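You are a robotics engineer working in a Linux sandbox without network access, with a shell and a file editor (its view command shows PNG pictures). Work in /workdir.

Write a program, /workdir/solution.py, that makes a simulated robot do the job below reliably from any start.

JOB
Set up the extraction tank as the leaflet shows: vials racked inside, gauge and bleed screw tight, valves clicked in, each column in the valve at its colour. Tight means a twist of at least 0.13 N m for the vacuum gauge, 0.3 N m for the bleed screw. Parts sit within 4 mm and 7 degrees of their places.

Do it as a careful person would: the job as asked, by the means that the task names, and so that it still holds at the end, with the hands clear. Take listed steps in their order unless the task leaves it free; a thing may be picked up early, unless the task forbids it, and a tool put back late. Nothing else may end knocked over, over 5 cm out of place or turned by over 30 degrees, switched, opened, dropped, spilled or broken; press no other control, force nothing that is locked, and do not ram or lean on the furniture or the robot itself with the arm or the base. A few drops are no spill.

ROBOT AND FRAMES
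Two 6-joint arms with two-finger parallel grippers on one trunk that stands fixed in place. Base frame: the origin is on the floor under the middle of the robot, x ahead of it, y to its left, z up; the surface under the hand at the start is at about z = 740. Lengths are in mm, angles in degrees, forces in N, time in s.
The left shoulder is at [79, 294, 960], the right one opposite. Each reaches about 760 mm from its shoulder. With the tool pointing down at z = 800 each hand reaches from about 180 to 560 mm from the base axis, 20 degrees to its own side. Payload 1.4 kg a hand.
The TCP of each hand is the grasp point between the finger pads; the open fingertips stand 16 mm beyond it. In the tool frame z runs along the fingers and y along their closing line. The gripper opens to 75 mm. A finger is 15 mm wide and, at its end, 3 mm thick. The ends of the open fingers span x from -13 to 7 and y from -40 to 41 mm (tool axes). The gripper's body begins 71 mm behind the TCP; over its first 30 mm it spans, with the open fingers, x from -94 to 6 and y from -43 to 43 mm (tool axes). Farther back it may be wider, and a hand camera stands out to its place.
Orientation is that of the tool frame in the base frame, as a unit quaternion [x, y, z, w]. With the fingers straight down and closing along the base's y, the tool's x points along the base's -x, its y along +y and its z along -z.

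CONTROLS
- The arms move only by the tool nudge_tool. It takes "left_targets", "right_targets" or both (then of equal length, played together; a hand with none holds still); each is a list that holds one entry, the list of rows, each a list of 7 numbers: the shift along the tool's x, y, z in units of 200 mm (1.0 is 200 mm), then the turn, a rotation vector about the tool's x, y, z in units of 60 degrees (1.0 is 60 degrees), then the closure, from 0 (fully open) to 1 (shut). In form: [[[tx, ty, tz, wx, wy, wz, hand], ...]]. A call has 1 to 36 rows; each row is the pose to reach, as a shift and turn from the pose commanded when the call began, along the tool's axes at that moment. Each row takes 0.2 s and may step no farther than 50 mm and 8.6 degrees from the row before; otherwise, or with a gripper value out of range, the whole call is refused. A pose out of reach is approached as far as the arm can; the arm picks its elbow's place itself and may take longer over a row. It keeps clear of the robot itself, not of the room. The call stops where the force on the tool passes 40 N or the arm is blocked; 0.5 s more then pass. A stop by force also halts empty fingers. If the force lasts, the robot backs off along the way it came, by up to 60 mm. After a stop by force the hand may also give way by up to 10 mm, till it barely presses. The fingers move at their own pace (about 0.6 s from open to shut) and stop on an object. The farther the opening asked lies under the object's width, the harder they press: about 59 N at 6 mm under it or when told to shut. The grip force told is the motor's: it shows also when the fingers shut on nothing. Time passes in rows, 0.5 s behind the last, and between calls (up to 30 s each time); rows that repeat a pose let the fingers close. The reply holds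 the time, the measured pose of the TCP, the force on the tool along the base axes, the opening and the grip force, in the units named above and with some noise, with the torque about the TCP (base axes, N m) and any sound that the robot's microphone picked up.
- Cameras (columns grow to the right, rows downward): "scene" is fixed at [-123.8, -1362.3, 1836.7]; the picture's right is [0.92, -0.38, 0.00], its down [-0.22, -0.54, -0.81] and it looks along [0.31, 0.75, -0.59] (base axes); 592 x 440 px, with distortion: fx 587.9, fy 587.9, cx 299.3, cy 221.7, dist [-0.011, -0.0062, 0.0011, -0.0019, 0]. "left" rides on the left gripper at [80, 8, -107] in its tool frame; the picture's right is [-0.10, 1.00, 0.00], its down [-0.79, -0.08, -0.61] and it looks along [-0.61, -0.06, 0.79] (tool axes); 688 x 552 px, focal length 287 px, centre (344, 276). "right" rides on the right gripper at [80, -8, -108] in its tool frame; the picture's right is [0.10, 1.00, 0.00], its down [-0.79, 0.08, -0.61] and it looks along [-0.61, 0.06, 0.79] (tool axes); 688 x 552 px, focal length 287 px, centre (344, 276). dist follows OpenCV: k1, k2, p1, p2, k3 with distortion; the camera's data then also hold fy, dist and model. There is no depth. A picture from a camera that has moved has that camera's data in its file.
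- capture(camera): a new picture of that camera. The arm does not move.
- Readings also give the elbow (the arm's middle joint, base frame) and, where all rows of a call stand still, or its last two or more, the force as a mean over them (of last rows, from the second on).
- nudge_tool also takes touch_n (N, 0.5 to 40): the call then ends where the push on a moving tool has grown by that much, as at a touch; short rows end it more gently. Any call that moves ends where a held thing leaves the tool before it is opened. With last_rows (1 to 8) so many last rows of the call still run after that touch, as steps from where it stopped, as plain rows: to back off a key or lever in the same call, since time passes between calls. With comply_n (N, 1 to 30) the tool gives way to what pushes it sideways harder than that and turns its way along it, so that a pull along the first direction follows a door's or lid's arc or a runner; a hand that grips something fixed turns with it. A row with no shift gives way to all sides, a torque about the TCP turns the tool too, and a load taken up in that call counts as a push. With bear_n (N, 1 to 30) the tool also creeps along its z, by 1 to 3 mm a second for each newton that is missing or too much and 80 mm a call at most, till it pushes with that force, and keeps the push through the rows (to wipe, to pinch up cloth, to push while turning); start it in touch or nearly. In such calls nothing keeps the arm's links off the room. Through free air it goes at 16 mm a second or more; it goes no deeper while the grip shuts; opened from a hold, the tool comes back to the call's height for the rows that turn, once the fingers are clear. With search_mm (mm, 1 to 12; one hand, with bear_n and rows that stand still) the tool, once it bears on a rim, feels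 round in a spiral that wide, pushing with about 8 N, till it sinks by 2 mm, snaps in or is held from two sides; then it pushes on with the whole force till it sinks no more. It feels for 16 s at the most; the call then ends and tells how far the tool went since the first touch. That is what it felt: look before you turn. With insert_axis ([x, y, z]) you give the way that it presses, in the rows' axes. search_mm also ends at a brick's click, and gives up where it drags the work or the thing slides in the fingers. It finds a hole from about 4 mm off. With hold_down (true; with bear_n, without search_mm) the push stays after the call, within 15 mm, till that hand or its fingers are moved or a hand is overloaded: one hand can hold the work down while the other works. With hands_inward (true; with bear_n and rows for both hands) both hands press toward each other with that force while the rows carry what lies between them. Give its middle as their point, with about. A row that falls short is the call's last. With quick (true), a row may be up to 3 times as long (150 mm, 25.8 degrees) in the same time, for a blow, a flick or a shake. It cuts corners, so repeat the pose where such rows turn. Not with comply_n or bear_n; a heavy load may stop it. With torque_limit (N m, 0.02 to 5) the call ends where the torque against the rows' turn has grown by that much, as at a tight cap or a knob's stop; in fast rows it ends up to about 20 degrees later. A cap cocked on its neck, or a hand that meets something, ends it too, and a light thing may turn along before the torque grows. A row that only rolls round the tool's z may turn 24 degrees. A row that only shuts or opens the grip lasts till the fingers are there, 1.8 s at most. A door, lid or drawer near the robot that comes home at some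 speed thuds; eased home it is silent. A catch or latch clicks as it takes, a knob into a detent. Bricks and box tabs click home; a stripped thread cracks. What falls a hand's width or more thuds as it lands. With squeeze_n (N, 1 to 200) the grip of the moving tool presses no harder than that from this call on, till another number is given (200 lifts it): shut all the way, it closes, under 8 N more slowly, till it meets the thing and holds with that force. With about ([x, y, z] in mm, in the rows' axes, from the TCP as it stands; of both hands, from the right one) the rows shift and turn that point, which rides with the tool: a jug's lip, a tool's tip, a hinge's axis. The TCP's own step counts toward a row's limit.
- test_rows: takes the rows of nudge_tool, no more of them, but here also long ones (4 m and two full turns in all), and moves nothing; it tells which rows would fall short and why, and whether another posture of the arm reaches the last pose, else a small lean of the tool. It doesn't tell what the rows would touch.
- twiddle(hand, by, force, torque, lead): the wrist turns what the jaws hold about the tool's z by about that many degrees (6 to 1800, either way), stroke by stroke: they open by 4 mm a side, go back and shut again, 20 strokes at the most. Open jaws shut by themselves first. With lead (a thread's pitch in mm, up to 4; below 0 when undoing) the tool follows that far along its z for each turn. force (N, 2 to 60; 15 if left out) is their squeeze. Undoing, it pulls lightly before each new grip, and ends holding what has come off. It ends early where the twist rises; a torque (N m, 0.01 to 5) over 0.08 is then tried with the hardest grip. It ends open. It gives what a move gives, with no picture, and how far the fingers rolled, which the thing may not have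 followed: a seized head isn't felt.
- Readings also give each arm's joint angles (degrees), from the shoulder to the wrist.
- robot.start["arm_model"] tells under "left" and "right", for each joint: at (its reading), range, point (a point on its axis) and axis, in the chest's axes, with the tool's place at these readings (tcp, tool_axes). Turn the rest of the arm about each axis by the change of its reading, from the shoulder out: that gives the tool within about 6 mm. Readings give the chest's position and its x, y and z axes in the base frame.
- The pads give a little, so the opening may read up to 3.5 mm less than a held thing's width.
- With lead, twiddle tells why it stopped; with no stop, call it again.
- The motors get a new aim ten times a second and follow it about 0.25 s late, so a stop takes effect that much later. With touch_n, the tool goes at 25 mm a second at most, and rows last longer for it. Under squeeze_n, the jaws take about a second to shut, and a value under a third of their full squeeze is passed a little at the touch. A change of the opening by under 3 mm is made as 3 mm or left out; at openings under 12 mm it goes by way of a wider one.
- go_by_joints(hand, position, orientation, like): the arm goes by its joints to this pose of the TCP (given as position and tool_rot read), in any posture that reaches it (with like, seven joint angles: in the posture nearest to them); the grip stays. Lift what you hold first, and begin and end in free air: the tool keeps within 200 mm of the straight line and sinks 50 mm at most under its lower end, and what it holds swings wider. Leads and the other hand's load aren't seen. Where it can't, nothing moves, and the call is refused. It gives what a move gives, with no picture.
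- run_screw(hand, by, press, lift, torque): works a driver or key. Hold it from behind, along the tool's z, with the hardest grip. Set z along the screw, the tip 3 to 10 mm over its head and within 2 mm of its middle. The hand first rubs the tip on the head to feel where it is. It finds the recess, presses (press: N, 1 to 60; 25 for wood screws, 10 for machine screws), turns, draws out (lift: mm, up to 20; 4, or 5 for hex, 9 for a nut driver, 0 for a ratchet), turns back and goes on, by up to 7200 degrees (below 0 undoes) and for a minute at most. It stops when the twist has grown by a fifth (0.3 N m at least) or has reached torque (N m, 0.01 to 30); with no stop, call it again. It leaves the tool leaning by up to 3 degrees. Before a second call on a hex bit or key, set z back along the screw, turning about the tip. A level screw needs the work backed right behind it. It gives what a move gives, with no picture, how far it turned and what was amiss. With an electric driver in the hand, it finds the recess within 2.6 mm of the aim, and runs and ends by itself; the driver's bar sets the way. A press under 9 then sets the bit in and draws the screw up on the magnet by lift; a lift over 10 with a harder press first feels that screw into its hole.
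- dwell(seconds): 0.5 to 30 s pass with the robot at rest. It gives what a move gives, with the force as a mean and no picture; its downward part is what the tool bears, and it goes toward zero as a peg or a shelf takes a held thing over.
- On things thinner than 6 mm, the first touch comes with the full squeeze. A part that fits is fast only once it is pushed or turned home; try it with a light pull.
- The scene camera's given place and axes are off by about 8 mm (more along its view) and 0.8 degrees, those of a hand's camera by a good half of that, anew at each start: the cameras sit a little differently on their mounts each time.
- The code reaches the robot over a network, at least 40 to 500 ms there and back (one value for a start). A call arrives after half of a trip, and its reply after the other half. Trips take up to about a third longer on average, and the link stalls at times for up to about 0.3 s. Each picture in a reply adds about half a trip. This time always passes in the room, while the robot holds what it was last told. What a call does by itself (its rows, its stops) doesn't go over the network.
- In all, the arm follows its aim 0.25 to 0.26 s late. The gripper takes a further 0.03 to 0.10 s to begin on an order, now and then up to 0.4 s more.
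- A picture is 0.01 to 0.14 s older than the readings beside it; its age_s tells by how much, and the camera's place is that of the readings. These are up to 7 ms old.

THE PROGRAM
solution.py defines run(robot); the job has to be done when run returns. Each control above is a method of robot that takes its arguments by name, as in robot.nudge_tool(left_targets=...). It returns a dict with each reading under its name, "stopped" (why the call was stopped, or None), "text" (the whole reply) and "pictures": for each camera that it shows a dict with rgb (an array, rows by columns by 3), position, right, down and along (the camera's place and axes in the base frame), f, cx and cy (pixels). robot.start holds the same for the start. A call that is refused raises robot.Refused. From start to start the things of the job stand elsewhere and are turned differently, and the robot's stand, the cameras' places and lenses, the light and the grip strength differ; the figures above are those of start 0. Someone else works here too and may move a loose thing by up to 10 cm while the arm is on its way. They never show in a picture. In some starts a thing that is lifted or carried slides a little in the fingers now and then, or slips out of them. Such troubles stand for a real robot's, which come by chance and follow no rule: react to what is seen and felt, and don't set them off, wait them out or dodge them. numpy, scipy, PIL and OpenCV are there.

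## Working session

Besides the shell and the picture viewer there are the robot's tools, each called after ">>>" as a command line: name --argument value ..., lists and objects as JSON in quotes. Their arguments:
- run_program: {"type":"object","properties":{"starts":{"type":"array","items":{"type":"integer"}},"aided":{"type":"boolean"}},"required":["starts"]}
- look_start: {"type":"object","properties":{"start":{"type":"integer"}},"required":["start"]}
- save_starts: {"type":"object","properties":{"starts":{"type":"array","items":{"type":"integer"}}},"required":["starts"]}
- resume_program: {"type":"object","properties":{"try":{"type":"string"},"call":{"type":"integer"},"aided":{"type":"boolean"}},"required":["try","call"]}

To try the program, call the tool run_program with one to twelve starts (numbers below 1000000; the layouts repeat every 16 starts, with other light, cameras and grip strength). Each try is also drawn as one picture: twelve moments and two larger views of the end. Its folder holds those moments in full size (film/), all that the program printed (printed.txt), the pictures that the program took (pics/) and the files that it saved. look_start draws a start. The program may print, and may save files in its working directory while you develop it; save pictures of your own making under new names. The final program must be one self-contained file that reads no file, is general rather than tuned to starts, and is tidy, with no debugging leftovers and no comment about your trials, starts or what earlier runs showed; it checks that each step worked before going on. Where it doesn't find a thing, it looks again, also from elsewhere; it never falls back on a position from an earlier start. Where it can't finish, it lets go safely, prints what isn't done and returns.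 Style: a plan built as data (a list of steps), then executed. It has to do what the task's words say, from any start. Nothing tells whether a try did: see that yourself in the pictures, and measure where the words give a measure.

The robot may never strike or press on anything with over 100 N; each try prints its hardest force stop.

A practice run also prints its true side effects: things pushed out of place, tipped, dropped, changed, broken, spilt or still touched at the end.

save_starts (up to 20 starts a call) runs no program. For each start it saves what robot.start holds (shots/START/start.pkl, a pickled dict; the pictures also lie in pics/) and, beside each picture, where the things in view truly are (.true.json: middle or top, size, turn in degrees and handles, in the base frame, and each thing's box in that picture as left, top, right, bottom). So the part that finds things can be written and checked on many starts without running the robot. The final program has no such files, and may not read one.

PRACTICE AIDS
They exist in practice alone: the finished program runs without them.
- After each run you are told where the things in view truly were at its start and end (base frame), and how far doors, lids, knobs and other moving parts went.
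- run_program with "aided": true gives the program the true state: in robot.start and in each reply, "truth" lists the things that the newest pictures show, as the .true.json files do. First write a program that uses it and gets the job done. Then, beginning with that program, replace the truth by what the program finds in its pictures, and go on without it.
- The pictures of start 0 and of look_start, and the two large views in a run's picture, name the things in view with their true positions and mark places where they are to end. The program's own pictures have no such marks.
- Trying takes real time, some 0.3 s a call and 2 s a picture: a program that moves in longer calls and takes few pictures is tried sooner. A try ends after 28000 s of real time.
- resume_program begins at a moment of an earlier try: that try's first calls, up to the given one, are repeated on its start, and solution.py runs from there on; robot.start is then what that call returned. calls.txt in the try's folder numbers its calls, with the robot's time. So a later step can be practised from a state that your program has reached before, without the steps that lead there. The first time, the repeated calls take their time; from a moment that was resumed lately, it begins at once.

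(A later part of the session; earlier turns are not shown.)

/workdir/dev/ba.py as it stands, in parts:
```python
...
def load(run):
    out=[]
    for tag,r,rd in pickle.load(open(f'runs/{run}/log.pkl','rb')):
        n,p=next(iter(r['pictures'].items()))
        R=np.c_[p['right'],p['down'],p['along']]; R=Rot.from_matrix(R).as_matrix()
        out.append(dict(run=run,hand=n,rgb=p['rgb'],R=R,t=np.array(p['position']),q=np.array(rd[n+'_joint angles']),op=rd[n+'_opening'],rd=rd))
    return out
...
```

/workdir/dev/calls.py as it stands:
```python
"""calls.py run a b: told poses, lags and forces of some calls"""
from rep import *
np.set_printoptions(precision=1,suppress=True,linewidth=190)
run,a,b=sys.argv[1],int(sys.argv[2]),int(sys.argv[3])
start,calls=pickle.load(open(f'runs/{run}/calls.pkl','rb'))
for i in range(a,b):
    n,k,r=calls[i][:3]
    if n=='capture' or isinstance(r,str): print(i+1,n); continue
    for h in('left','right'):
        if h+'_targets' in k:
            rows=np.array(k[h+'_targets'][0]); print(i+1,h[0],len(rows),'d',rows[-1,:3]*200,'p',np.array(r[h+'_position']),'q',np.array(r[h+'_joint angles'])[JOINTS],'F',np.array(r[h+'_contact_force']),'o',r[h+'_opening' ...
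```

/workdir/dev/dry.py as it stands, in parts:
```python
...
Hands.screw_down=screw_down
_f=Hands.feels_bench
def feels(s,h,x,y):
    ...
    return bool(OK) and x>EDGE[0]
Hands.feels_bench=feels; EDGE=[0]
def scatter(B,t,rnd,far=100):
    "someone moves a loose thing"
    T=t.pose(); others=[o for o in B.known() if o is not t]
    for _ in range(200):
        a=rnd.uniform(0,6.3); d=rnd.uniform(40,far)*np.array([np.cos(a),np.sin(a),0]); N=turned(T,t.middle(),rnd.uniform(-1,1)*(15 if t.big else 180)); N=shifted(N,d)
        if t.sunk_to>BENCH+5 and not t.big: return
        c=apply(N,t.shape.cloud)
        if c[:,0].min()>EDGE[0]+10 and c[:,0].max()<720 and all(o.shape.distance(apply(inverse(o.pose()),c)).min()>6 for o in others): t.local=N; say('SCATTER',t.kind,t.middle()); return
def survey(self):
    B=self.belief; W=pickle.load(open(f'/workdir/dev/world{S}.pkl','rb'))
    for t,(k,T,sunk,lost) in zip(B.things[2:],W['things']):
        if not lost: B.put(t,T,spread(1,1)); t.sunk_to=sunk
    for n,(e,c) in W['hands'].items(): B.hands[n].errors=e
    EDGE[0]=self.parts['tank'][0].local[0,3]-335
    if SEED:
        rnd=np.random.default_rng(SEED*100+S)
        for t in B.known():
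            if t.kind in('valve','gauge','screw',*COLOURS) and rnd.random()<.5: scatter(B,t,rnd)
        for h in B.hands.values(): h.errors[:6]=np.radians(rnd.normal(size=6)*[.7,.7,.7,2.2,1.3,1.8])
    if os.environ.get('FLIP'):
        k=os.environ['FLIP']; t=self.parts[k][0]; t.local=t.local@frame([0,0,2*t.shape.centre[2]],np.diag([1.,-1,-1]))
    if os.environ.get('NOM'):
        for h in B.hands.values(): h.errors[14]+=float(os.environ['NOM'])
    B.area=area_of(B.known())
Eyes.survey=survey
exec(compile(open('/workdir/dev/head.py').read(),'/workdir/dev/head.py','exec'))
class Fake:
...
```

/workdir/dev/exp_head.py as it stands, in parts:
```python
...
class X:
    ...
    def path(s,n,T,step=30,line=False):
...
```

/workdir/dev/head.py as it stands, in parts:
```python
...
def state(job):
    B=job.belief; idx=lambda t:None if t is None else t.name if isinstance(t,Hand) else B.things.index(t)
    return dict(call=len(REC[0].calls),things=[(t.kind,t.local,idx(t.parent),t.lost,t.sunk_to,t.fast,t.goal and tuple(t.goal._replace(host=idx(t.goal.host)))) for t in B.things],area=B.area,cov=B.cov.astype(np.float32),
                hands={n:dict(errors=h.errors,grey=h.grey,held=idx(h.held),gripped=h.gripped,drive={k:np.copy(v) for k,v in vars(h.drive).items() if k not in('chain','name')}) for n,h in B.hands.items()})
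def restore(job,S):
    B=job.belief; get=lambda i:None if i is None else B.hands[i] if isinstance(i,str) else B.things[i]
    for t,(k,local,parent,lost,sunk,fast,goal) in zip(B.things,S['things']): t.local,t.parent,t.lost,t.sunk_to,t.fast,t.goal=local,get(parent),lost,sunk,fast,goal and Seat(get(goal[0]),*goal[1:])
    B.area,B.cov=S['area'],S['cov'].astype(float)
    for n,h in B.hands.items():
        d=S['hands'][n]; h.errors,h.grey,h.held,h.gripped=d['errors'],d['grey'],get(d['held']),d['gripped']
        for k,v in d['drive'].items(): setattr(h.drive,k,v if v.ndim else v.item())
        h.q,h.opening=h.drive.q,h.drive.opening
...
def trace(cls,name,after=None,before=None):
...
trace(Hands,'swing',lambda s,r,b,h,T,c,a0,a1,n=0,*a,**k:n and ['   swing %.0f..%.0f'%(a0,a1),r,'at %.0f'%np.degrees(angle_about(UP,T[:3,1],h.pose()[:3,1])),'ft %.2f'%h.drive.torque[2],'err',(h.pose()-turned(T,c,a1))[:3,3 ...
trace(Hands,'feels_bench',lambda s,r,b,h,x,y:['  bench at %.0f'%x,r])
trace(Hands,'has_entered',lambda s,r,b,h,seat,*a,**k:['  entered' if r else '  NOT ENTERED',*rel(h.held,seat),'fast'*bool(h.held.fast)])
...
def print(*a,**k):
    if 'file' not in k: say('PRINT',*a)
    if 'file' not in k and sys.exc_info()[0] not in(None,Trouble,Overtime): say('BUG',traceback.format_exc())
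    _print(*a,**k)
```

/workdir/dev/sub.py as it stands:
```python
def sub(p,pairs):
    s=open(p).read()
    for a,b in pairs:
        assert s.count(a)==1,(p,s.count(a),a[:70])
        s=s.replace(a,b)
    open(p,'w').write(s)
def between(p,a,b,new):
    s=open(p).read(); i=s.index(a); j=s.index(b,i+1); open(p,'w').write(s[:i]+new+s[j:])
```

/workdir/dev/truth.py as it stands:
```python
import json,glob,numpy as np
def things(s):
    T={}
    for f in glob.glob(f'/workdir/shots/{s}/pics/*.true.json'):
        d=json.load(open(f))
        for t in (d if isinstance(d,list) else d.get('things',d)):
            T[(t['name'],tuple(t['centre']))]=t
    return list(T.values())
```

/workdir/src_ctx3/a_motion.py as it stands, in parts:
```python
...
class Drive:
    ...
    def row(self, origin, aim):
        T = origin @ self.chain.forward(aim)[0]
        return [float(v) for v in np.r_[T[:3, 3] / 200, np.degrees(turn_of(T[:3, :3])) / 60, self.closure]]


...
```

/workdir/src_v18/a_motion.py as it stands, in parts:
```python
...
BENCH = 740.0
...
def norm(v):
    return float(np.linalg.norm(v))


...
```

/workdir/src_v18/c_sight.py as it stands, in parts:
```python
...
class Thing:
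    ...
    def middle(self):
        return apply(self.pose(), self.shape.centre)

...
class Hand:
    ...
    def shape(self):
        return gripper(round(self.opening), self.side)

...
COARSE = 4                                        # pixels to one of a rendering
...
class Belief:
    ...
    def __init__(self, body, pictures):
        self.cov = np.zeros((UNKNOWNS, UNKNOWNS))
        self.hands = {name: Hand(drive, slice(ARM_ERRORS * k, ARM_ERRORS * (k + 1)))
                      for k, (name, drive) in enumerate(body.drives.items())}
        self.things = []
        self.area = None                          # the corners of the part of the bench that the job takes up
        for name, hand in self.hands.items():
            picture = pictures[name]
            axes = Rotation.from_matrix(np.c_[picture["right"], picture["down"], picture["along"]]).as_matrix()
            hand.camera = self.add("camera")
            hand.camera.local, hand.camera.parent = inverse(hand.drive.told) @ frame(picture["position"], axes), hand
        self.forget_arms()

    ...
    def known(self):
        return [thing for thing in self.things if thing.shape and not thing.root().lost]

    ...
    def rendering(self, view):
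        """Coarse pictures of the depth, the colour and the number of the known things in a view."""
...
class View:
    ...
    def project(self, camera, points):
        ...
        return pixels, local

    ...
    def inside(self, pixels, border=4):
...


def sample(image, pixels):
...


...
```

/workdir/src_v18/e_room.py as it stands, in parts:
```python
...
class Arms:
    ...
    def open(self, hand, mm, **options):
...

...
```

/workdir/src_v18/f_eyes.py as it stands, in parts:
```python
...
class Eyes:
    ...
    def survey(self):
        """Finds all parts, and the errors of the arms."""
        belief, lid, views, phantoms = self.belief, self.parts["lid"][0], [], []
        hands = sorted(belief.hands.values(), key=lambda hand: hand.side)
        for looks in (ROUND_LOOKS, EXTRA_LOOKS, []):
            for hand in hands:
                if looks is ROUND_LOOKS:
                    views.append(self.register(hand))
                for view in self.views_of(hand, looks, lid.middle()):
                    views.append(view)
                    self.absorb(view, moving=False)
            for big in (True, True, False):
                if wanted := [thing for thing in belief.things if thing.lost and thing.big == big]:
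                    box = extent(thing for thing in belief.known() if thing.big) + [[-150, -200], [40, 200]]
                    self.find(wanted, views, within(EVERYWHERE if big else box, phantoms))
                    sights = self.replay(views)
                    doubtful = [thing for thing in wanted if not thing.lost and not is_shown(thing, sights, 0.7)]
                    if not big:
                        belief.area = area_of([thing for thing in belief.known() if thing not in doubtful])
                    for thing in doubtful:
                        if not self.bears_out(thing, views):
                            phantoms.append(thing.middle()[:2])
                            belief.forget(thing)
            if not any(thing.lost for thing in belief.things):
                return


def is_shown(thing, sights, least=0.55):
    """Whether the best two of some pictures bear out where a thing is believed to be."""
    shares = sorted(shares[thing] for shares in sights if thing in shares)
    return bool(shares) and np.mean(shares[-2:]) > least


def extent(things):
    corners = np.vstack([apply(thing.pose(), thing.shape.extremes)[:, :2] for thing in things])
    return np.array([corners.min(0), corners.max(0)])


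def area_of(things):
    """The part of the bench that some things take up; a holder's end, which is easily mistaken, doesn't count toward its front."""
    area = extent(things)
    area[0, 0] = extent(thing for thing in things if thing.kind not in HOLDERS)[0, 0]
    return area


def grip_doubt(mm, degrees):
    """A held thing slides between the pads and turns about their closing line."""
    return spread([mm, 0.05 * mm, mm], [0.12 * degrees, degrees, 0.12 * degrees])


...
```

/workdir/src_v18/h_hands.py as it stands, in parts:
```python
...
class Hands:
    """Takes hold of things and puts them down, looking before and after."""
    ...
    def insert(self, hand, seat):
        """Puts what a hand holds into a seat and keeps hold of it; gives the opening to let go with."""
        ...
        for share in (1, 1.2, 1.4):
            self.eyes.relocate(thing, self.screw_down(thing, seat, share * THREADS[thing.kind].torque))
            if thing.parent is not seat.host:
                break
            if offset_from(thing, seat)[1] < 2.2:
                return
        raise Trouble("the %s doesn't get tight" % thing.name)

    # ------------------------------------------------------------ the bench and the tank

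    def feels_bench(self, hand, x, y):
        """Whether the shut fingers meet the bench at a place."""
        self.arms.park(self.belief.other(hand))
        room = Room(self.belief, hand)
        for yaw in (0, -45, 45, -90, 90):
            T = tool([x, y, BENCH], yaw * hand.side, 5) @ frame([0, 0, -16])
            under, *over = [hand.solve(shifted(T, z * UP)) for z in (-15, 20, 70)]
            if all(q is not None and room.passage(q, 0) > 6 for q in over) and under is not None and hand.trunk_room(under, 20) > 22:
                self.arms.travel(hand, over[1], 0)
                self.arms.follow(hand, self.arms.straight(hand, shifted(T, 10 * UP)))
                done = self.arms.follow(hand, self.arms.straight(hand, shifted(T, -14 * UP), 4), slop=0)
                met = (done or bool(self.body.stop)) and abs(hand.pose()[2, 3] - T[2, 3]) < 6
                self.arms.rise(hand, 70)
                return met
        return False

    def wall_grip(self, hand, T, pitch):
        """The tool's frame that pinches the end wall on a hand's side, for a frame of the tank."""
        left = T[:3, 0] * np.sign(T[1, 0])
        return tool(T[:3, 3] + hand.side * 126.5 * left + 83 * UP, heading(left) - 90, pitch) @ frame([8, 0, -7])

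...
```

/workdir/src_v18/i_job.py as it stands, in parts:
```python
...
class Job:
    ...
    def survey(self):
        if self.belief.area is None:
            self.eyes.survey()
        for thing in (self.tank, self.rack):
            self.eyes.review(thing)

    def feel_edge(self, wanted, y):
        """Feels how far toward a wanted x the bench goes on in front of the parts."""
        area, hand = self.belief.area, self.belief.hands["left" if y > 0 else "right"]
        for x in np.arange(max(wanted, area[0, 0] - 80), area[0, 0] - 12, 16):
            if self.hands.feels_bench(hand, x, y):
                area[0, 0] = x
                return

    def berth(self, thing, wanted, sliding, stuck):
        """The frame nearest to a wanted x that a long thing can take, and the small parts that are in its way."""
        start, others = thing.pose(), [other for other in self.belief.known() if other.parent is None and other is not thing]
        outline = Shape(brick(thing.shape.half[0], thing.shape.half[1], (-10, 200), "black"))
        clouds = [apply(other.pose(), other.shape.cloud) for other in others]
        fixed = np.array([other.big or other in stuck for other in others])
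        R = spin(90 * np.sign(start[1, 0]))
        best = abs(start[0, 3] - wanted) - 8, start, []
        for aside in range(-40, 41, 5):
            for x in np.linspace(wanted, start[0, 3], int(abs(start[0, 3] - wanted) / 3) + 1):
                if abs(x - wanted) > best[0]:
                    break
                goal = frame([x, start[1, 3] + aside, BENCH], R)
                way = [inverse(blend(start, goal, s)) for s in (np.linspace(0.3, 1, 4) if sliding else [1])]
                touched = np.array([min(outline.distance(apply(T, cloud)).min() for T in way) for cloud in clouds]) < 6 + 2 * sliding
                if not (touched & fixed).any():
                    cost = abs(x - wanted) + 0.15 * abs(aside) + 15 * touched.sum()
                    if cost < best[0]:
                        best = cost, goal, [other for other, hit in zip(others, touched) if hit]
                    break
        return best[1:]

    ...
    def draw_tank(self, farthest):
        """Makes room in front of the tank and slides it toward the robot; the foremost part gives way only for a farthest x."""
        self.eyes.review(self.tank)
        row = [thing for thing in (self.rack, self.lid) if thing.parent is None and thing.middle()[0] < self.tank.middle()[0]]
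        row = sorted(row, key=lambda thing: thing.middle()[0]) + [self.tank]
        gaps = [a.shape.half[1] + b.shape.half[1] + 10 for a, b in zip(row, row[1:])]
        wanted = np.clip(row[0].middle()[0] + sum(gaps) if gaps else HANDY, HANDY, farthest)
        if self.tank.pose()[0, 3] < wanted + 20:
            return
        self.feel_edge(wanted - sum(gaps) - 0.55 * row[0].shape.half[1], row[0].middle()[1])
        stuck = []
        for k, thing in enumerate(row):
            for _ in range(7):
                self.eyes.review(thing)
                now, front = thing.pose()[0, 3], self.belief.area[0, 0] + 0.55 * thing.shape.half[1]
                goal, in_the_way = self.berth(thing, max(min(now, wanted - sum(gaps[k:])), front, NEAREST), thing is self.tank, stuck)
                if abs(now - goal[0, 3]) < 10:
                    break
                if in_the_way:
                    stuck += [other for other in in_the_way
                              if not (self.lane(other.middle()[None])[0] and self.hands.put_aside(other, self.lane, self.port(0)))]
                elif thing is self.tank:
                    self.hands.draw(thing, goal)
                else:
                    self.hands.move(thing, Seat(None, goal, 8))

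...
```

```bash
cd /workdir; export OPENBLAS_NUM_THREADS=1; cat > /tmp/e2.py <<'E'
import sys; sys.path.insert(0,'/workdir/dev')
from rep import *
for f in sorted(glob.glob('/tmp/edge/*.pkl')):
    xs,ys,out=pickle.load(open(f,'rb')); hit=0; seen=0
    for im,ok,eye in out:
        step=np.linalg.norm(np.gradient(cv2.GaussianBlur(np.log(im+.05),(0,0),3,sigmaY=1.5),axis=0),axis=2); v=cv2.erode(ok.astype(np.uint8),np.ones((9,9)))>0
        peak=(step>=np.maximum(cv2.dilate(step,np.ones((15,1))),TH:=float(sys.argv[1])))
        hit=hit+v*cv2.dilate(peak.astype(np.uint8),np.ones((5,1))); seen=seen+v
    R=[]
    for slope in np.linspace(-.04,.04,17):
        sh=np.round(slope*(ys-ys.mean())).astype(int); i=np.clip(np.arange(len(xs))[:,None]+sh,0,len(xs)-1); j=np.arange(len(ys))
        R.append(hit[i,j].sum(1)/(seen[i,j].sum(1)+60))
    R=np.array(R); a,b=np.unravel_index(R.argmax(),R.shape); far=np.abs(xs-xs[b])>14
    print(f[10:-4],'front %.0f edge %.0f slope %.3f score %.2f next %.2f at %.0f n %d'%(xs[130],xs[b],np.linspace(-.04,.04,17)[a],R.max(),R[:,far].max(),xs[far][R[:,far].max(0).argmax()],seen[b].sum()))
E
python /tmp/e2.py .008;  python /tmp/e2.py .012
```

```text
016_start35 front 150 edge 148 slope 0.000 score 0.44 next 0.31 at 165 n 54
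016_start39 front 301 edge 304 slope -0.005 score 0.78 next 0.31 at 284 n 634
016_start67 front 150 edge 149 slope 0.000 score 0.37 next 0.12 at 164 n 58
016_start71 front 301 edge 304 slope -0.010 score 0.80 next 0.25 at 288 n 627
017_start39 front 301 edge 304 slope -0.005 score 0.80 next 0.35 at 284 n 898
018_start64 front 252 edge 239 slope 0.000 score 0.87 next 0.22 at 191 n 505
018_start65 front 312 edge 295 slope 0.010 score 0.86 next 0.29 at 277 n 790
018_start66 front 179 edge 193 slope -0.015 score 0.56 next 0.14 at 167 n 351
018_start68 front 195 edge 192 slope 0.000 score 0.82 next 0.24 at 208 n 443
018_start69 front 307 edge 303 slope 0.000 score 0.89 next 0.32 at 276 n 609
018_start70 front 282 edge 241 slope 0.000 score 0.88 next 0.29 at 274 n 709
018_start73 front 261 edge 243 slope 0.000 score 0.90 next 0.21 at 275 n 605
018_start74 front 279 edge 250 slope 0.010 score 0.90 next 0.21 at 265 n 1119
018_start75 front 316 edge 302 slope 0.000 score 0.90 next 0.33 at 282 n 647
018_start79 front 329 edge 304 slope 0.000 score 0.87 next 0.28 at 282 n 678
018_start83 front 149 edge 148 slope 0.015 score 0.61 next 0.34 at 133 n 146
018_start87 front 301 edge 303 slope -0.005 score 0.88 next 0.31 at 280 n 723
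016_start35 front 150 edge 148 slope 0.000 score 0.44 next 0.17 at 165 n 54
016_start39 front 301 edge 304 slope -0.005 score 0.73 next 0.30 at 284 n 634
016_start67 front 150 edge 149 slope 0.000 score 0.37 next 0.11 at 164 n 58
016_start71 front 301 edge 304 slope -0.010 score 0.79 next 0.22 at 288 n 627
017_start39 front 301 edge 304 slope -0.005 score 0.74 next 0.32 at 284 n 898
018_start64 front 252 edge 239 slope 0.000 score 0.87 next 0.17 at 192 n 505
018_start65 front 312 edge 295 slope 0.010 score 0.86 next 0.26 at 276 n 790
018_start66 front 179 edge 193 slope -0.015 score 0.56 next 0.13 at 173 n 351
018_start68 front 195 edge 192 slope 0.000 score 0.81 next 0.21 at 208 n 443
018_start69 front 307 edge 303 slope 0.000 score 0.89 next 0.24 at 276 n 609
018_start70 front 282 edge 241 slope 0.000 score 0.88 next 0.16 at 274 n 709
018_start73 front 261 edge 243 slope 0.000 score 0.90 next 0.15 at 175 n 605
018_start74 front 279 edge 250 slope 0.010 score 0.90 next 0.20 at 265 n 1119
018_start75 front 316 edge 302 slope 0.000 score 0.90 next 0.28 at 282 n 647
018_start79 front 329 edge 304 slope 0.000 score 0.81 next 0.26 at 282 n 678
018_start83 front 149 edge 148 slope 0.015 score 0.61 next 0.34 at 133 n 146
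018_start87 front 301 edge 303 slope -0.005 score 0.83 next 0.29 at 280 n 723
```

```bash
cd /workdir; export OPENBLAS_NUM_THREADS=1; cat > /tmp/p1.py <<'E'
import sys; sys.path.insert(0,'/workdir/dev')
from sub import *
sub('src/c_sight.py',[('''that the job takes up
''','''that the job takes up
        self.edge = None                          # the x from which on the bench is sure to bear
''')])
sub('src/f_eyes.py',[('''            if not any(thing.lost for thing in belief.things):
                return
''','''            if not any(thing.lost for thing in belief.things):
                break
        belief.edge = self.front_edge(views)
        belief.area[0, 0] = max(belief.area[0, 0], belief.edge)

    def front_edge(self, views):
        """The x of the bench's edge, a line before the parts that all pictures show at the same place; else that of the parts."""
        (front, right), (_, left) = self.belief.area
        x, y = np.meshgrid(np.arange(front - 110, front + 25), np.arange(right, left, 3), indexing="ij")
        hits = seen = 0
        for view in views:
            pixels, local = view.project(view.eye(), np.dstack([x, y, 0 * x + BENCH]))
            covered = cv2.dilate(np.isfinite(self.belief.rendering(view)[0]).astype(np.float32), np.ones((3, 3)))
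            bare = view.inside(pixels) & (local[..., 2] > 30) & (sample(covered, (pixels + 0.5) / COARSE - 0.5) < 0.5)
            bare = cv2.erode(bare.astype(np.float32), np.ones((9, 9)))
            tones = cv2.GaussianBlur(np.log(sample(view.image, pixels) + 0.05), (0, 0), 3, sigmaY=1.5)
            steps = np.linalg.norm(np.gradient(tones, axis=0), axis=2)
            peaks = steps >= np.maximum(cv2.dilate(steps, np.ones((15, 1))), 0.008)
            hits, seen = hits + bare * cv2.dilate(peaks.astype(np.float32), np.ones((5, 1))), seen + bare
        lines = [(0.5, front)]
        for slope in np.linspace(-0.04, 0.04, 17):
            rows = np.clip(np.round(x - x[0] + slope * (y - y.mean())).astype(int), 0, len(x) - 1)
            shares = np.take_along_axis(hits, rows, 0).sum(1) / (np.take_along_axis(seen, rows, 0).sum(1) + 60)
            lines.append((shares.max(), x[shares.argmax(), 0] + 200 * abs(slope)))
        return max(lines)[1]
''')])
between('src/i_job.py','    def feel_edge','    def berth','')
sub('src/i_job.py',[('''        self.feel_edge(wanted - sum(gaps) - 0.55 * row[0].shape.half[1], row[0].middle()[1])
''',''),('self.belief.area[0, 0] + 0.55','self.belief.edge + 0.55'),('if self.belief.area is None:','if self.belief.edge is None:')])
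between('src/h_hands.py','    def feels_bench','    def wall_grip','')
sub('src/h_hands.py',[('the bench and the tank','the tank')])
between('dev/dry.py','_f=Hands.feels_bench','def scatter','EDGE=[0]\n')
sub('dev/dry.py',[('    B.area=area_of(B.known())\n','    B.area=area_of(B.known()); B.edge={1:297,5:303,7:305,11:302,15:304,0:239,6:241,9:243,10:252}.get(S,B.area[0,0]); B.area[0,0]=max(B.area[0,0],B.edge)\n')])
sub('dev/head.py',[("area=B.area,cov","area=B.area,edge=B.edge,cov"),("    B.area,B.cov=S['area'],S['cov'].astype(float)\n","    B.area,B.cov=S['area'],S['cov'].astype(float); B.edge=S.get('edge',B.area[0,0])\n"),
 ("trace(Hands,'feels_bench',lambda s,r,b,h,x,y:['  bench at %.0f'%x,r])","trace(Eyes,'front_edge',lambda s,r,b,v:['  bench at %.0f, parts from %.0f'%(r,s.belief.area[0,0])])")])
E
cat dev/sub.py; python /tmp/p1.py; grep -n "feel_edge\|feels_bench" src/*.py; grep -n "def berth" -B6 src/i_job.py; cat dev/lib.py | head -20; awk '/STEP valve 4/,0' runs/018_start69/log.txt | cut -c1-200 | head -90
```

```text
def sub(p,pairs):
    s=open(p).read()
    for a,b in pairs:
        assert s.count(a)==1,(p,s.count(a),a[:70])
        s=s.replace(a,b)
    open(p,'w').write(s)
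def between(p,a,b,new):
    s=open(p).read(); i=s.index(a); j=s.index(b,i+1); open(p,'w').write(s[:i]+new+s[j:])
20-    def survey(self):
21-        if self.belief.edge is None:
22-            self.eyes.survey()
23-        for thing in (self.tank, self.rack):
24-            self.eyes.review(thing)
25-
26:    def berth(self, thing, wanted, sliding, stuck):
"""loads src/*.py into one namespace; offline stubs"""
import glob,pickle,sys,types,numpy as np,cv2,os
np.set_printoptions(precision=2,suppress=True,linewidth=190)
sys.path.insert(0,'/workdir/dev')
for _f in sorted(glob.glob('/workdir/src/*.py')): exec(compile(open(_f).read(),_f,'exec'))
from sheet import sheet
class FakeRobot:
    def __init__(s,start): s.start=start
def offline(start):
    body=Body(FakeRobot(start)); return body,Belief(body,start['pictures'])
def draw(view,fits,s=2,gain=150,crop=None):
    im=cv2.resize(np.clip(view.image*gain,0,255).astype(np.uint8)[...,::-1],None,fx=s,fy=s,interpolation=cv2.INTER_CUBIC)
    im=np.ascontiguousarray(im)
    for f in fits:
        if not hasattr(f,'errors'): continue
        px=view.project(np.eye(4),apply(f.relative,f.points))[0]
        for p,e,u in zip(px,f.errors,f.sure):
            c=(0,255,0) if abs(e)<.6 and u>.5 else (0,255,255) if abs(e)<1.2 and u>.5 else (0,0,255)
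            cv2.circle(im,tuple(np.round(((p+.5)*s-.5)*16).astype(int)),int(8*s**.5),c,-1,cv2.LINE_AA,4)
    if crop is not None:
 726  1522 STEP valve 4 clicked in
 726  1522  plan valve [521.3 -18.8 745.9] axis [-1.   0.1  0. ] right a-75 w14 [ 4.9  0.  24.7] cost 13.5 STOP [545.  -96.4 747.2] None  4.2s
 728  1530   look r 
 734  1538   straddle (510 -17 757 y-6 p14) err [0.4 0.1 2.2] open 28
 735  1539   grasp 12.9/14.4 50N
 737  1541   look r val0.74 shift [0.9 0.1 0.2] 0.4deg
 738  1548   carry (542 -121 778 y90 p15) open 12.9 [-2.5  0.9 21.8] lean 0.3
 741  1552    lower [ 5.5  3.3 14.8] -> [4.  2.2 1.4] F [-5.1 -1.   3.2]
 745  1556   look r rac0.53 yel0.42 via0.28
 745  1556  put valve [ 5.6  1.4 -0.8] lean 2.6
 745  1556  plan valve [ 550.  -111.   746.8] axis [-0. -1.  0.] right a55 w14 [-2.5  0.  29.7] cost 6.4   0.8s
 748  1568   look r rac0.54
 754  1576   straddle (549 -127 755 y-92 p-35) err [-0.4 -0.1  1.9] open 28
 755  1577   grasp 12.9/14.4 50N
 757  1579   look r rac0.58 val0.98 shift [0.4 0.1 0.4] 0.3deg
 759  1587   look r tan0.38 rac0.36 val0.95 shift [-0.2  0.   0.5] 0.0deg
 759  1587   carry (418 -222 903 y15 p55) open 12.9 [ 3.5  2.3 24. ] lean 0.2
 761  1596   look l val0.89 shift [ 0.5 -0.  -0.6] 1.9deg
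 762  1605   side look [ 3.5  2.3 24. ] -> [ 2.1  2.1 22.8] lean 1.9
 765  1610    lower [-0.3  0.4 13.2] -> [0.3 0.6 6.8] F [-7.6 -2.7  7.6]
 766  1611     push 5 [-0.9  0.6  5.6] F [-0.6 -0.3  4.9] lean 0.8
 768  1614     push 10 [-2.3  0.1  3.4] F [0.1 0.  9.4] lean 0.5
 770  1616   look r rac0.27 pur0.46 via0.29 via0.37 via0.29 via0.29 via0.40 val0.98 shift [-0.5 -0.   0.6] 1.3deg
 770  1616   entered [0.6 0.2 5.9] lean 2.6 
 774  1621   look r tan0.37 rac0.39
 774  1621  put valve [1.2 0.4 5.1] lean 1.2
 774  1621  upright valve right a15 [ 0.   0.  25.5]
 776  1625   look r rac0.46
 780  1631   straddle (422 -222 883 y15 p15) err [-1. -0. -3.] open 28
 781  1632   grasp 13.3/14.4 50N
 781  1632   axis before [-2.6 -0.3 56.9]
 782  1634     push 12 [-2.1 -0.2  3.9] F [-0.9 -0.8 11.6] lean 0.2
 783  1635     push 18 [-2.4  0.1  2.3] F [ 0.2  0.7 17.7] lean 0.4
 784  1637      <nudge_tool>  heard: snap
 784  1637     push 24 [-3.  -0.1 -2.4] F [ 0.5 -0.9 22.6] lean 0.9
 789  1644   look r rac0.47
 789  1644 STEP valve 5 clicked in
 789  1644  plan valve [695.4  35.4 747. ] axis [-0.2  1.  -0. ] left a-45 w14 [ 4.6  0.  27.3] cost 27.1 STOP [370.1  21.4 745.3] strip  1.5s
 793  1659   look l 
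 805  1674 PRINT Trying again, since the fingers don't get round the valve.
 805  1674  plan valve [695.3  35.5 746.9] axis [-0.2  1.   0. ] left a-38 w14 [ 4.3  0.  27.8] cost 27.1 STOP [370.1  21.4 745.3] strip  1.2s
 807  1677   look l 
 812  1684 PRINT Trying again, since the fingers don't get round the valve.
 812  1684  plan valve [701.4  35.1 747.4] axis [-0.1  1.   0. ] NO PLAN  0.5s
 812  1684  plan valve [701.4  35.1 747.4] axis [-0.1  1.   0. ] left a-38 w14 [ 4.3  0.  27.8] cost 30.3 STOP [370.1  21.4 745.3] strip TIGHT 0.8s
 814  1686   look l rac0.50
 814  1686 PRINT Trying again, since there is no room for the hand at the valve.
 814  1686  plan valve [705.3  34.3 747.1] axis [-0.1  1.   0. ] NO PLAN  0.4s
 814  1686  plan valve [705.3  34.3 747.1] axis [-0.1  1.   0. ] NO PLAN TIGHT 0.4s
 814  1686  plan green [555.5 137.3 774.6] axis [0. 0. 1.] left a30 w15 [ 0.  0. 60.] cost 4.8 STOP [562.2  22.7 745.5] strip  1.1s
 814  1686  plan purple [477.1  85.9 780. ] axis [0. 0. 1.] left a-15 w15 [ 0.  0. 32.] cost 4.1 STOP [514.2  22.4 745.4] strip  1.6s
 814  1686  plan red [495.  154.  774.6] axis [ 0. -0.  1.] left a30 w15 [ 0.  0. 60.] cost 4.8 STOP [562.2  22.7 745.5] strip  1.3s
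 814  1686 PRINT Trouble with valve 5 clicked in: no hand can bring the valve to its place.
 814  1686  plan valve [705.3  34.3 747.1] axis [-0.1  1.   0. ] NO PLAN  0.4s
 814  1686  plan valve [705.3  34.3 747.1] axis [-0.1  1.   0. ] NO PLAN TIGHT 0.4s
 814  1686  plan green [555.5 137.3 774.6] axis [0. 0. 1.] left a30 w15 [ 0.  0. 60.] cost 4.8 STOP [562.2  22.7 745.5] strip  1.0s
 814  1686  plan purple [477.1  85.9 780. ] axis [0. 0. 1.] left a-15 w15 [ 0.  0. 32.] cost 4.1 STOP [514.2  22.4 745.4] strip  1.5s
 814  1686  plan red [495.  154.  774.6] axis [ 0. -0.  1.] left a30 w15 [ 0.  0. 60.] cost 4.8 STOP [562.2  22.7 745.5] strip  1.3s
 814  1686 PRINT Trouble with valve 5 clicked in: no hand can bring the valve to its place.
 814  1686  plan valve [705.3  34.3 747.1] axis [-0.1  1.   0. ] NO PLAN  0.4s
 814  1686  plan valve [705.3  34.3 747.1] axis [-0.1  1.   0. ] NO PLAN TIGHT 0.4s
 814  1686  plan green [555.5 137.3 774.6] axis [0. 0. 1.] left a30 w15 [ 0.  0. 60.] cost 4.8 STOP [562.2  22.7 745.5] strip  1.0s
 814  1686  plan purple [477.1  85.9 780. ] axis [0. 0. 1.] left a-15 w15 [ 0.  0. 32.] cost 4.1 STOP [514.2  22.4 745.4] strip  1.6s
 814  1686  plan red [495.  154.  774.6] axis [ 0. -0.  1.] left a30 w15 [ 0.  0. 60.] cost 4.8 STOP [562.2  22.7 745.5] strip  1.2s
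 814  1686 PRINT Trouble with valve 5 clicked in: no hand can bring the valve to its place.
 814  1686 PRINT FAILED valve 5 clicked in
 816  1710 final lid [ 0.4 -0.8 88.6] [ 0.  -0.2 57. ]
 816  1710 final rack [ 1.5  1.2 13.5] [-0.2 -0.4 57. ]
 816  1710 final vial [66.7 -1.9  5.1] [ 0.6  1.4 57. ]
 816  1710 final vial [-31.2  -1.8   5.3] [-1.5  0.2 57. ]
 816  1710 final vial [33.8  2.6  4.5] [ 0.1 -2.2 57. ]
 816  1710 final vial [0.2 1.2 4.2] [-0.1 -1.2 57. ]
 816  1710 final vial [-66.5  -0.1   4.5] [-1.1 -0.3 57. ]
 816  1710 final gauge [-112.2   -0.2   25.7] [ 0.4  0.2 57. ]
 816  1710 final screw [112.8   0.6  25. ] [-0.7 -0.6 57. ]
 816  1710 final valve [-69.    0.3  13.9] [-1.3  1.7 57. ]
 816  1710 final valve [-34.2  -0.   16.1] [ 1.  -1.4 57. ]
 816  1710 final valve [-0.1  0.1 15.9] [-0.2 -1.7 57. ]
 816  1710 final valve [34.1  0.4 15.7] [-0.5 -3.5 56.9]
```

```bash
cd /workdir; export OPENBLAS_NUM_THREADS=1; python dev/calls.py 018_start69 790 814 | cut -c1-200; cat src/a_motion.py | sed -n 95,307p
```

```text
791 l 36 d [-152.7 -550.   208.6] p [697.8  41.1 840.9] q [ 21.6  67.9  46.8  11.9  77.7 -43.9] F [-3.7  1.8  0.1] o 22.4 
792 l 4 d [ 17.5 -13.   13. ] p [696.7  41.5 819. ] q [ 21.6  69.9  47.6   9.8  77.7 -43.9] F [0.3 0.  0.6] o 22.4 
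793 capture
794 l 3 d [34.9 -8.8 13.4] p [693.8  50.7 780.4] q [ 21.1  74.   46.3   9.8  78.2 -44.2] F [-5.7  2.4  2.2] o 22.4 
795 l 2 d [-25.4  19.  -22. ] p [692.1  53.4 792.4] q [ 21.   72.4  46.2  12.3  78.2 -44.2] F [ 3.5 -2.3 -1.4] o 22.4 
796 l 1 d [ 20.6 -26.8  22.3] p [695.9  48.3 789.6] q [ 21.3  73.1  46.6   9.5  78.2 -44.3] F [ 0.8 -0.2  0.9] o 22.4 
797 l 2 d [-33.4  26.4 -24.4] p [692.6  49.5 792.6] q [ 21.3  72.5  46.4  11.4  78.3 -44.3] F [-0.7 -0.2 -0.9] o 22.4 
798 l 2 d [ 31.8 -28.   22. ] p [695.5  46.6 791.6] q [ 21.5  73.   46.4   9.6  78.8 -44.2] F [-2.7  1.1  1.6] o 22.4 
799 l 3 d [-39.   30.3 -27.9] p [695.3  46.4 809. ] q [ 21.6  70.8  46.8  11.1  78.8 -44.1] F [ 5.6 -1.8 -1.5] o 22.4 
800 l 3 d [ 43.5 -27.2  26.3] p [694.1  50.7 779.6] q [ 21.2  74.2  45.8  10.2  78.5 -44. ] F [-3.7  2.5  2.5] o 22.4 
801 l 2 d [-30.7  22.3 -24.2] p [694.7  49.9 798. ] q [ 21.2  72.3  45.8  11.8  78.3 -44. ] F [ 1.5 -0.4 -1.9] o 22.4 
802 l 5 d [ 42.8 -30.3  33.7] p [701.   48.2 777.7] q [ 21.1  75.4  45.6   7.   78.1 -44.2] F [ 0.4 -0.7  0.2] o 22.4 
803 l 1 d [-31.9  16.3 -24.6] p [689.8  49.5 774.1] q [ 21.4  74.2  46.7  10.1  78.4 -44.2] F [ 3.  -1.6 -1.3] o 22.4 
804 l 2 d [ 20.5 -14.8  22.4] p [696.4  46.2 771.7] q [ 21.5  75.6  45.8   7.6  78.4 -44.2] F [-3.6  1.5  0.9] o 22.4 
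805 l 2 d [-29.2  21.4 -26. ] p [694.6  46.1 786.8] q [ 21.5  73.4  46.6   9.2  78.3 -44.2] F [ 1.6 -0.4 -0.9] o 22.4 
806 l 4 d [-13.3  14.6 -14.2] p [695.7  48.  813.8] q [ 19.9  67.6  55.7   1.1  72.8 -43.8] F [ 3.2 -0.7 -0.7] o 22.4 
807 capture
808 l 3 d [ 42.2 -29.5  24.9] p [696.   48.5 781.6] q [ 19.   72.6  52.1   1.7  68.5 -47.5] F [-2.1 -0.2  1. ] o 22.4 
809 l 3 d [ 5.5 -8.3 14. ] p [696.6  42.7 767.5] q [ 19.5  75.   50.9   0.1  68.8 -48.3] F [-1.5  1.3  0.1] o 22.4 
810 l 2 d [-20.1  23.4 -25.1] p [695.1  48.1 782.8] q [ 19.3  72.5  51.4   3.3  69.3 -47.9] F [ 3.8 -1.  -1.3] o 22.4 
811 l 3 d [ 25.5 -21.5  23.6] p [702.2  44.8 775.7] q [ 19.1  74.6  51.   -1.1  68.5 -47.8] F [-6.6  2.1  3.1] o 22.4 
812 l 1 d [-34.2  17.5 -20.5] p [695.2  43.9 777.9] q [ 19.5  73.4  51.2   2.2  69.  -48.1] F [0.1 0.4 0. ] o 22.4 
813 l 4 d [-24.4  11.5 -17.3] p [696.4  40.9 819.3] q [ 19.6  68.8  51.5   5.4  68.5 -48. ] F [-1.5 -0.1  0.2] o 22.4 
814 capture


# ---------------------------------------------------------------- arms

class Chain:
    """Kinematics of one arm."""

    def __init__(self, model, chest):
        self.at = np.radians(np.array(model["at"])[JOINTS])
        self.low, self.high = np.radians(np.array(model["range"])[JOINTS]).T
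        self.points = np.array(model["point"])[JOINTS] + chest
        self.axes = unit(np.array(model["axis"])[JOINTS])
        axes = Rotation.from_matrix(np.array(model["tool_axes"]).T).as_matrix()
        self.home = frame(np.array(model["tcp"]) + chest, axes)
        self.home_wrist = self.points[4] + self.axes[4] * (self.axes[4] @ (self.points[5] - self.points[4]))
        self.wrist = apply(inverse(self.home), self.home_wrist)
        self.low[2] = self.at[2] - angle_about(self.axes[1], *np.diff(self.points[1:4], axis=0))    # elbow straight

    def forward(self, q):
        """The tool frame, and a point on and the direction of each joint's axis."""
        R, t = np.eye(3), np.zeros(3)
        points, axes = np.empty((6, 3)), np.empty((6, 3))
        for j in range(6):
            points[j], axes[j] = R @ self.points[j] + t, R @ self.axes[j]
            R = R @ turn(self.axes[j] * (q[j] - self.at[j]))
            t = points[j] - R @ self.points[j]
        return frame(t, R) @ self.home, points, axes

    def jacobian(self, q):
        T, points, axes = self.forward(q)
        return np.vstack([np.cross(axes, T[:3, 3] - points).T, axes.T])

    def solve(self, T):
        """Joint angles with the elbow up for a tool frame, whatever their ranges; None if it is too far."""
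        (post, shoulder, elbow, knee), (pan, pitch, _, _, bend, roll) = self.points[:4], self.axes
        wrist = apply(T, self.wrist)
        first = angle_about(pan, self.home_wrist - post, wrist - post)
        back = turn(-first * pan)
        R, wrist = back @ T[:3, :3] @ self.home[:3, :3].T, post + back @ (wrist - post)
        fifth = np.arccos(np.clip(pitch @ R @ roll * np.sign(pitch @ cross(roll, bend)), -1, 1)) - self.at[4]
        total = angle_about(pitch, turn(fifth * bend) @ roll, R @ roll)
        sixth = angle_about(roll, pitch, (turn(total * pitch) @ turn(fifth * bend)).T @ R @ pitch)
        span = wrist - turn(total * pitch) @ (self.home_wrist - knee) - shoulder
        upper, lower = elbow - shoulder, knee - elbow
        cosine = (span @ span - upper @ upper - lower @ lower) / (2 * norm(upper) * norm(lower))
        if abs(cosine) > 1:
            return None
        third = np.arccos(cosine) + self.low[2] - self.at[2]
        second = angle_about(pitch, upper + turn(third * pitch) @ lower, span)
        return wrap(self.at + [first, second, third, total - second - third, fifth, sixth], 2 * np.pi)

    def strength(self, q):
        """How many newtons the arm can bear down with before a joint yields too far."""
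        return float((0.19 * SPRINGS / np.maximum(1e-3 * np.abs(self.jacobian(q)[2]), 1e-6)).min())

    def weight_torques(self, q):
        T, points, axes = self.forward(q)
        centres = np.array([(points[1] + points[2]) / 2, (points[2] + points[3]) / 2,
                            (points[3] + points[4]) / 2, points[4], points[5] + 30 * T[:3, 2]])
        moments = np.array(LINK_MASSES)[:, None] * centres
        torques = np.zeros(6)
        for j in range(1, 6):
            lever = moments[j - 1:].sum(0) - sum(LINK_MASSES[j - 1:]) * points[j]
            torques[j] = -9.81e-3 * (lever[1] * axes[j, 0] - lever[0] * axes[j, 1])
        return torques


class Drive:
    """Moves one arm by joint paths and makes up for its soft, sticky joints."""

    def __init__(self, name, start):
        self.name = name
        self.chain = Chain(start["arm_model"][name], np.array([0.0, 0.0, round(start["chest position"][2])]))
        self.closure = max(0.0, 1 - start[name + "_opening"] / FULL_OPENING)
        self.q = None
        self.read(start)
        self.lag = np.stack([np.zeros(6), DEAD_BAND], 1)          # per joint: bias and half dead band
        self.lag_cov = np.array([np.diag([0.01 ** 2, (0.4 * w) ** 2]) for w in DEAD_BAND])
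        self.anchor()

    def read(self, reply):
        name = self.name
        self.told = frame(reply[name + "_position"], Rotation.from_quat(reply[name + "_tool_rot"]).as_matrix())
        rough = np.radians(np.array(reply[name + "_joint angles"])[JOINTS])
        T = self.chain.forward(rough)[0]
        J = self.chain.jacobian(rough) * np.array([10, 10, 10, 1e3, 1e3, 1e3])[:, None]
        error = np.r_[10 * (self.told[:3, 3] - T[:3, 3]), 1e3 * turn_of(self.told[:3, :3] @ T[:3, :3].T)]
        self.motors = rough + np.linalg.solve(J.T @ J + 1e6 * np.eye(6), J.T @ error)
        self.trail(self.motors if self.q is None else self.q)
        self.opening = reply[name + "_opening"]
        self.grip_force = reply[name + "_grip_force"]
        self.force = np.array(reply[name + "_contact_force"])
        self.torque = np.array(reply[name + "_ft_torque"])

    def trail(self, before):
        """The joints stay where they were before, as far as the gears' backlash lets them."""
        self.q = np.clip(before, self.motors - BACKLASH, self.motors + BACKLASH)

    def anchor(self):
        """Takes the command to be where the arm is, after a call that moved it by itself."""
        self.aim = self.motors.copy()
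        self.way = np.zeros(6)
        self.lag[:, 0] = 0
        self.unsettle(0.015)

    def unsettle(self, radians):
        self.lag_cov[:, 0, 0] += radians ** 2

    def aims(self, path, wrench=None):
        """Commanded joint angles that make the arm follow a path while it pushes with a wrench."""
        out, way, mark = [], self.way.copy(), self.q.copy()
        for k, q in enumerate(path):
            moving = np.abs(q - mark) > np.radians(0.04)
            way[moving] = np.sign(q - mark)[moving]
            mark[moving] = q[moving]
            aim = q + self.lag[:, 0] + self.lag[:, 1] * way
            if wrench is not None:
                aim = aim + self.chain.jacobian(q).T @ (wrench[k] * [1e-3, 1e-3, 1e-3, 1, 1, 1]) / SPRINGS
            out.append(np.clip(aim, self.chain.low + 0.004, self.chain.high - 0.004))
        return out, way

    def learn(self, before):
        """Updates the friction model from where a move through free air has ended."""
        travel = np.abs(self.q - before).max()
        for j in range(6):
            P = self.lag_cov[j] + np.diag([(0.0012 + 0.012 * min(travel, 1.0)) ** 2, 0.0003 ** 2])
            h = np.array([1.0, self.way[j]])
            gain = P @ h / (h @ P @ h + 0.0006 ** 2)
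            self.lag[j] += gain * (self.aim[j] - self.q[j] - h @ self.lag[j])
            self.lag[j, 1] = np.clip(self.lag[j, 1], 0.2 * DEAD_BAND[j], 2.5 * DEAD_BAND[j])
            self.lag_cov[j] = P - np.outer(gain, h @ P)

    def fits_rows(self, a, b, count):
        """Whether a number of rows will do to get from one commanded posture to another."""
        frames = [self.chain.forward(a + (b - a) * k / count)[0] for k in range(count + 1)]
        return all(mm < 44 and degrees < 7.6 for mm, degrees in map(gap, frames, frames[1:]))

    def batch(self, aims):
        """How many of some commanded postures fit into one call, whose turn has to stay under half a circle."""
        turns = 60 * np.array(self.rows(aims[:36]))[:, 3:6]
        steps = np.linalg.norm(np.diff(turns, axis=0, prepend=0), axis=1)
        return int(np.argmax(np.r_[(np.linalg.norm(turns, axis=1) > 150) | (steps > 8.4), True]))

    def rows(self, aims):
        origin = inverse(self.chain.forward(self.aim)[0])
        frames = [origin @ self.chain.forward(aim)[0] for aim in aims]
        return [[float(v) for v in np.r_[T[:3, 3] / 200, np.degrees(turn_of(T[:3, :3])) / 60, self.closure]] for T in frames]


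class Body:
    """Both arms, and the calls that move them."""

    def __init__(self, robot):
        self.robot = robot
        self.drives = {name: Drive(name, robot.start) for name in ("left", "right")}
        self.snaps = 0                            # how often something has been heard to snap in
        self.stop = ""                            # why the last call was stopped
        self.clock = 0.0

    def take(self, reply):
        for drive in self.drives.values():
            drive.read(reply)
        self.stop, self.clock = reply["stopped"] or "", reply["clock"]
        self.snaps += any(line.startswith("heard") and ("snap" in line or "click" in line) for line in reply["text"].splitlines())
        return reply

    def readings(self):
        return {name: (drive.q, drive.opening) for name, drive in self.drives.items()}

    def send(self, aims, **options):
        """Plays commanded joint paths of equal length; says whether they ran to their end."""
        drives = [self.drives[name] for name in aims]
        rows = {drive.name: [] for drive in drives}
        last = {drive.name: drive.aim for drive in drives}
        for k in range(len(aims[drives[0].name])):
            parts = next(n for n in range(1, 999) if all(d.fits_rows(last[d.name], aims[d.name][k], n) for d in drives))
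            for name in rows:
                rows[name] += [last[name] + (aims[name][k] - last[name]) * (i + 1) / parts for i in range(parts)]
                last[name] = aims[name][k]
        while rows[drives[0].name]:
            count = min(drive.batch(rows[drive.name]) for drive in drives)
            targets = {drive.name + "_targets": [drive.rows(rows[drive.name][:count])] for drive in drives}
            reply = self.take(self.robot.nudge_tool(**targets, **options))
            short = re.search(r"out of reach.*?row (\d+)", reply["text"])
            for drive in drives:
                drive.aim = rows[drive.name][(int(short[1]) if short else count) - 1]
                del rows[drive.name][:count]
                if reply["stopped"]:
                    drive.anchor()
                elif short:
                    drive.unsettle(0.01)
            if reply["stopped"] or short:
                return False
        return True

    def follow(self, paths, wrenches=None, slop=np.inf, **options):
        """Moves along joint paths, one per arm; a miss of under slop mm is put down to the joints' friction."""
        count = max(len(path) for path in paths.values())
        aims, before = {}, {}
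        for name, path in paths.items():
            drive = self.drives[name]
            before[name] = drive.q
            aims[name], drive.way = drive.aims(path, (wrenches or {}).get(name))
            aims[name] += [aims[name][-1]] * (count - len(path))
        done = self.send(aims, **options)
        for name, path in paths.items() if done else ():
            drive, came = self.drives[name], before[name].copy()
            for q in path:
                came = np.where(np.abs(q - path[-1]) > np.radians(1), q, came)
            drive.trail(came)
            if gap(drive.told, drive.chain.forward(path[-1])[0])[0] < slop:
                drive.learn(before[name])
        return done
```

```bash
cd /workdir; export OPENBLAS_NUM_THREADS=1; python dev/show.py 018_start69 793n,807n,814n 0.72; cat src/e_room.py | sed -n 75,180p
```

```text
        for a, b in zip(postures, postures[1:]):
            way, degrees = gap(self.hand.chain.forward(a)[0], self.hand.chain.forward(b)[0])
            count = int(max(way, 2.2 * degrees, 3 * np.degrees(np.abs(b - a).max())) / mm) + 1
            out += [a + (b - a) * (k + 1) / count for k in range(count)]
        return out

    def route(self, start, goal, opening, least_lift=0):
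        """Postures to pass on a clear way between two others: with the arm raised as far as is needed, or else by a detour."""
        hand, random = self.hand, np.random.default_rng(least_lift)
        ends = [(hand.chain.forward(q)[0][:3, 3], self.passage(q, opening)) for q in (start, goal)]

        def is_clear(postures, wanted):
            course = self.course(postures)
            return all(hand.leeway(q) > 0 for q in postures if q is not start and q is not goal) and all(
                self.passage(q, opening) > min(wanted, *(least - 1.5 + wanted / 100 * norm(hand.chain.forward(q)[0][:3, 3] - p)
                                                         for p, least in ends))
                for q in (course[k] for k in random.permutation(len(course))))

        for lifts in sorted(product(range(least_lift, 5), repeat=2), key=sum):
            vias = [q + lift * LIFT for q, lift in zip((start, goal), lifts) if lift]
            if is_clear([start, *vias, goal], 15):
                return [*vias, goal]
        trees = [[start]], [[goal]]
        for k in range(1500):
            wanted, tree, facing = max(15 - k / 50, 4), trees[k % 2], trees[1 - k % 2]
            branch = tree[random.integers(len(tree)) if k % 4 < 2 else 0]
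            q = branch[-1] + random.uniform(0.1, 1.2) * (random.uniform(0, 4) * LIFT + random.normal(size=6) * ROAM)
            if is_clear([branch[-1], q], wanted):
                tree.append(branch + [q])
                nearest = min(facing, key=lambda other: norm(other[-1] - q) + 0.2 * len(other))
                if is_clear([q, nearest[-1]], wanted):
                    return (tree[-1] + nearest[::-1])[::1 - 2 * (k % 2)][1:]
        raise Trouble("there is no clear way for the %s hand" % hand.name)


# ---------------------------------------------------------------- moving the hands

class Arms:
    """Moves the hands by what is believed of them."""

    def __init__(self, body, belief):
        self.body, self.belief = body, belief

    def sync(self):
        self.belief.advance(self.body.readings())

    def follow(self, hand, path, wrenches=None, **options):
        done = self.body.follow({hand.name: path}, wrenches and {hand.name: wrenches}, **options)
        self.sync()
        return done

    def open(self, hand, mm, **options):
        hand.drive.closure = float(np.clip(1 - mm / FULL_OPENING, 0, 1))
        self.body.send({hand.name: [hand.drive.aim] * 3}, **options)
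        self.sync()

    def check_hold(self, hand):
        if hand.held is not None and not hand.holds():
            raise Trouble("the %s has slipped out" % hand.held.name)

    def travel(self, hand, goal, opening=None):
        """Goes to a posture by a clear way; by a higher one if it is stopped."""
        if opening is not None:
            hand.drive.closure = 1 - opening / FULL_OPENING
        self.sync()
        for least_lift in range(3):
            room = Room(self.belief, hand)
            course = np.array([hand.q] + room.course([hand.q] + room.route(hand.q, goal, max(hand.opening, opening or 0), least_lift)))
            count = int(0.55 * len(course)) + 2
            along = (1 - np.cos(np.linspace(0, np.pi, count + 1)[1:])) / 2 * (len(course) - 1)
            done = self.follow(hand, list(np.array([np.interp(along, np.arange(len(course)), joint) for joint in course.T]).T))
            self.check_hold(hand)
            if done:
                return
        raise Trouble("the %s arm was stopped on its way" % hand.name)

    def rise(self, hand, mm):
        """Lifts a hand straight up, as far as it gets."""
        start = hand.pose()
        path = [hand.solve(shifted(start, z * UP)) for z in np.linspace(0, mm, int(abs(mm) / 9) + 2)[1:]]
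        path = [q for q in path if q is not None]
        if path:
            self.follow(hand, path)

    def relax(self, hand):
        self.follow(hand, [hand.q] * 2, slop=0)

    def rest_posture(self, hand):
        return hand.solve(tool([270, 440 * hand.side, 1000], 30 * hand.side, 10))

    def park(self, hand):
        self.sync()
        if np.abs(hand.q - self.rest_posture(hand)).max() > 0.15:
            self.travel(hand, self.rest_posture(hand))

    def straight(self, hand, goal, mm=12.0, start=None):
        """Postures along a straight line to a frame."""
        start = hand.pose() if start is None else start
        way, degrees = gap(start, goal)
        count = int(max(way, 2.5 * degrees) / mm) + 1
        path = [hand.solve(blend(start, goal, (k + 1) / count)) for k in range(count)]
        if path[-1] is None:
            raise Trouble("the %s hand can't reach that far" % hand.name)
        return [q for q in path if q is not None]
```

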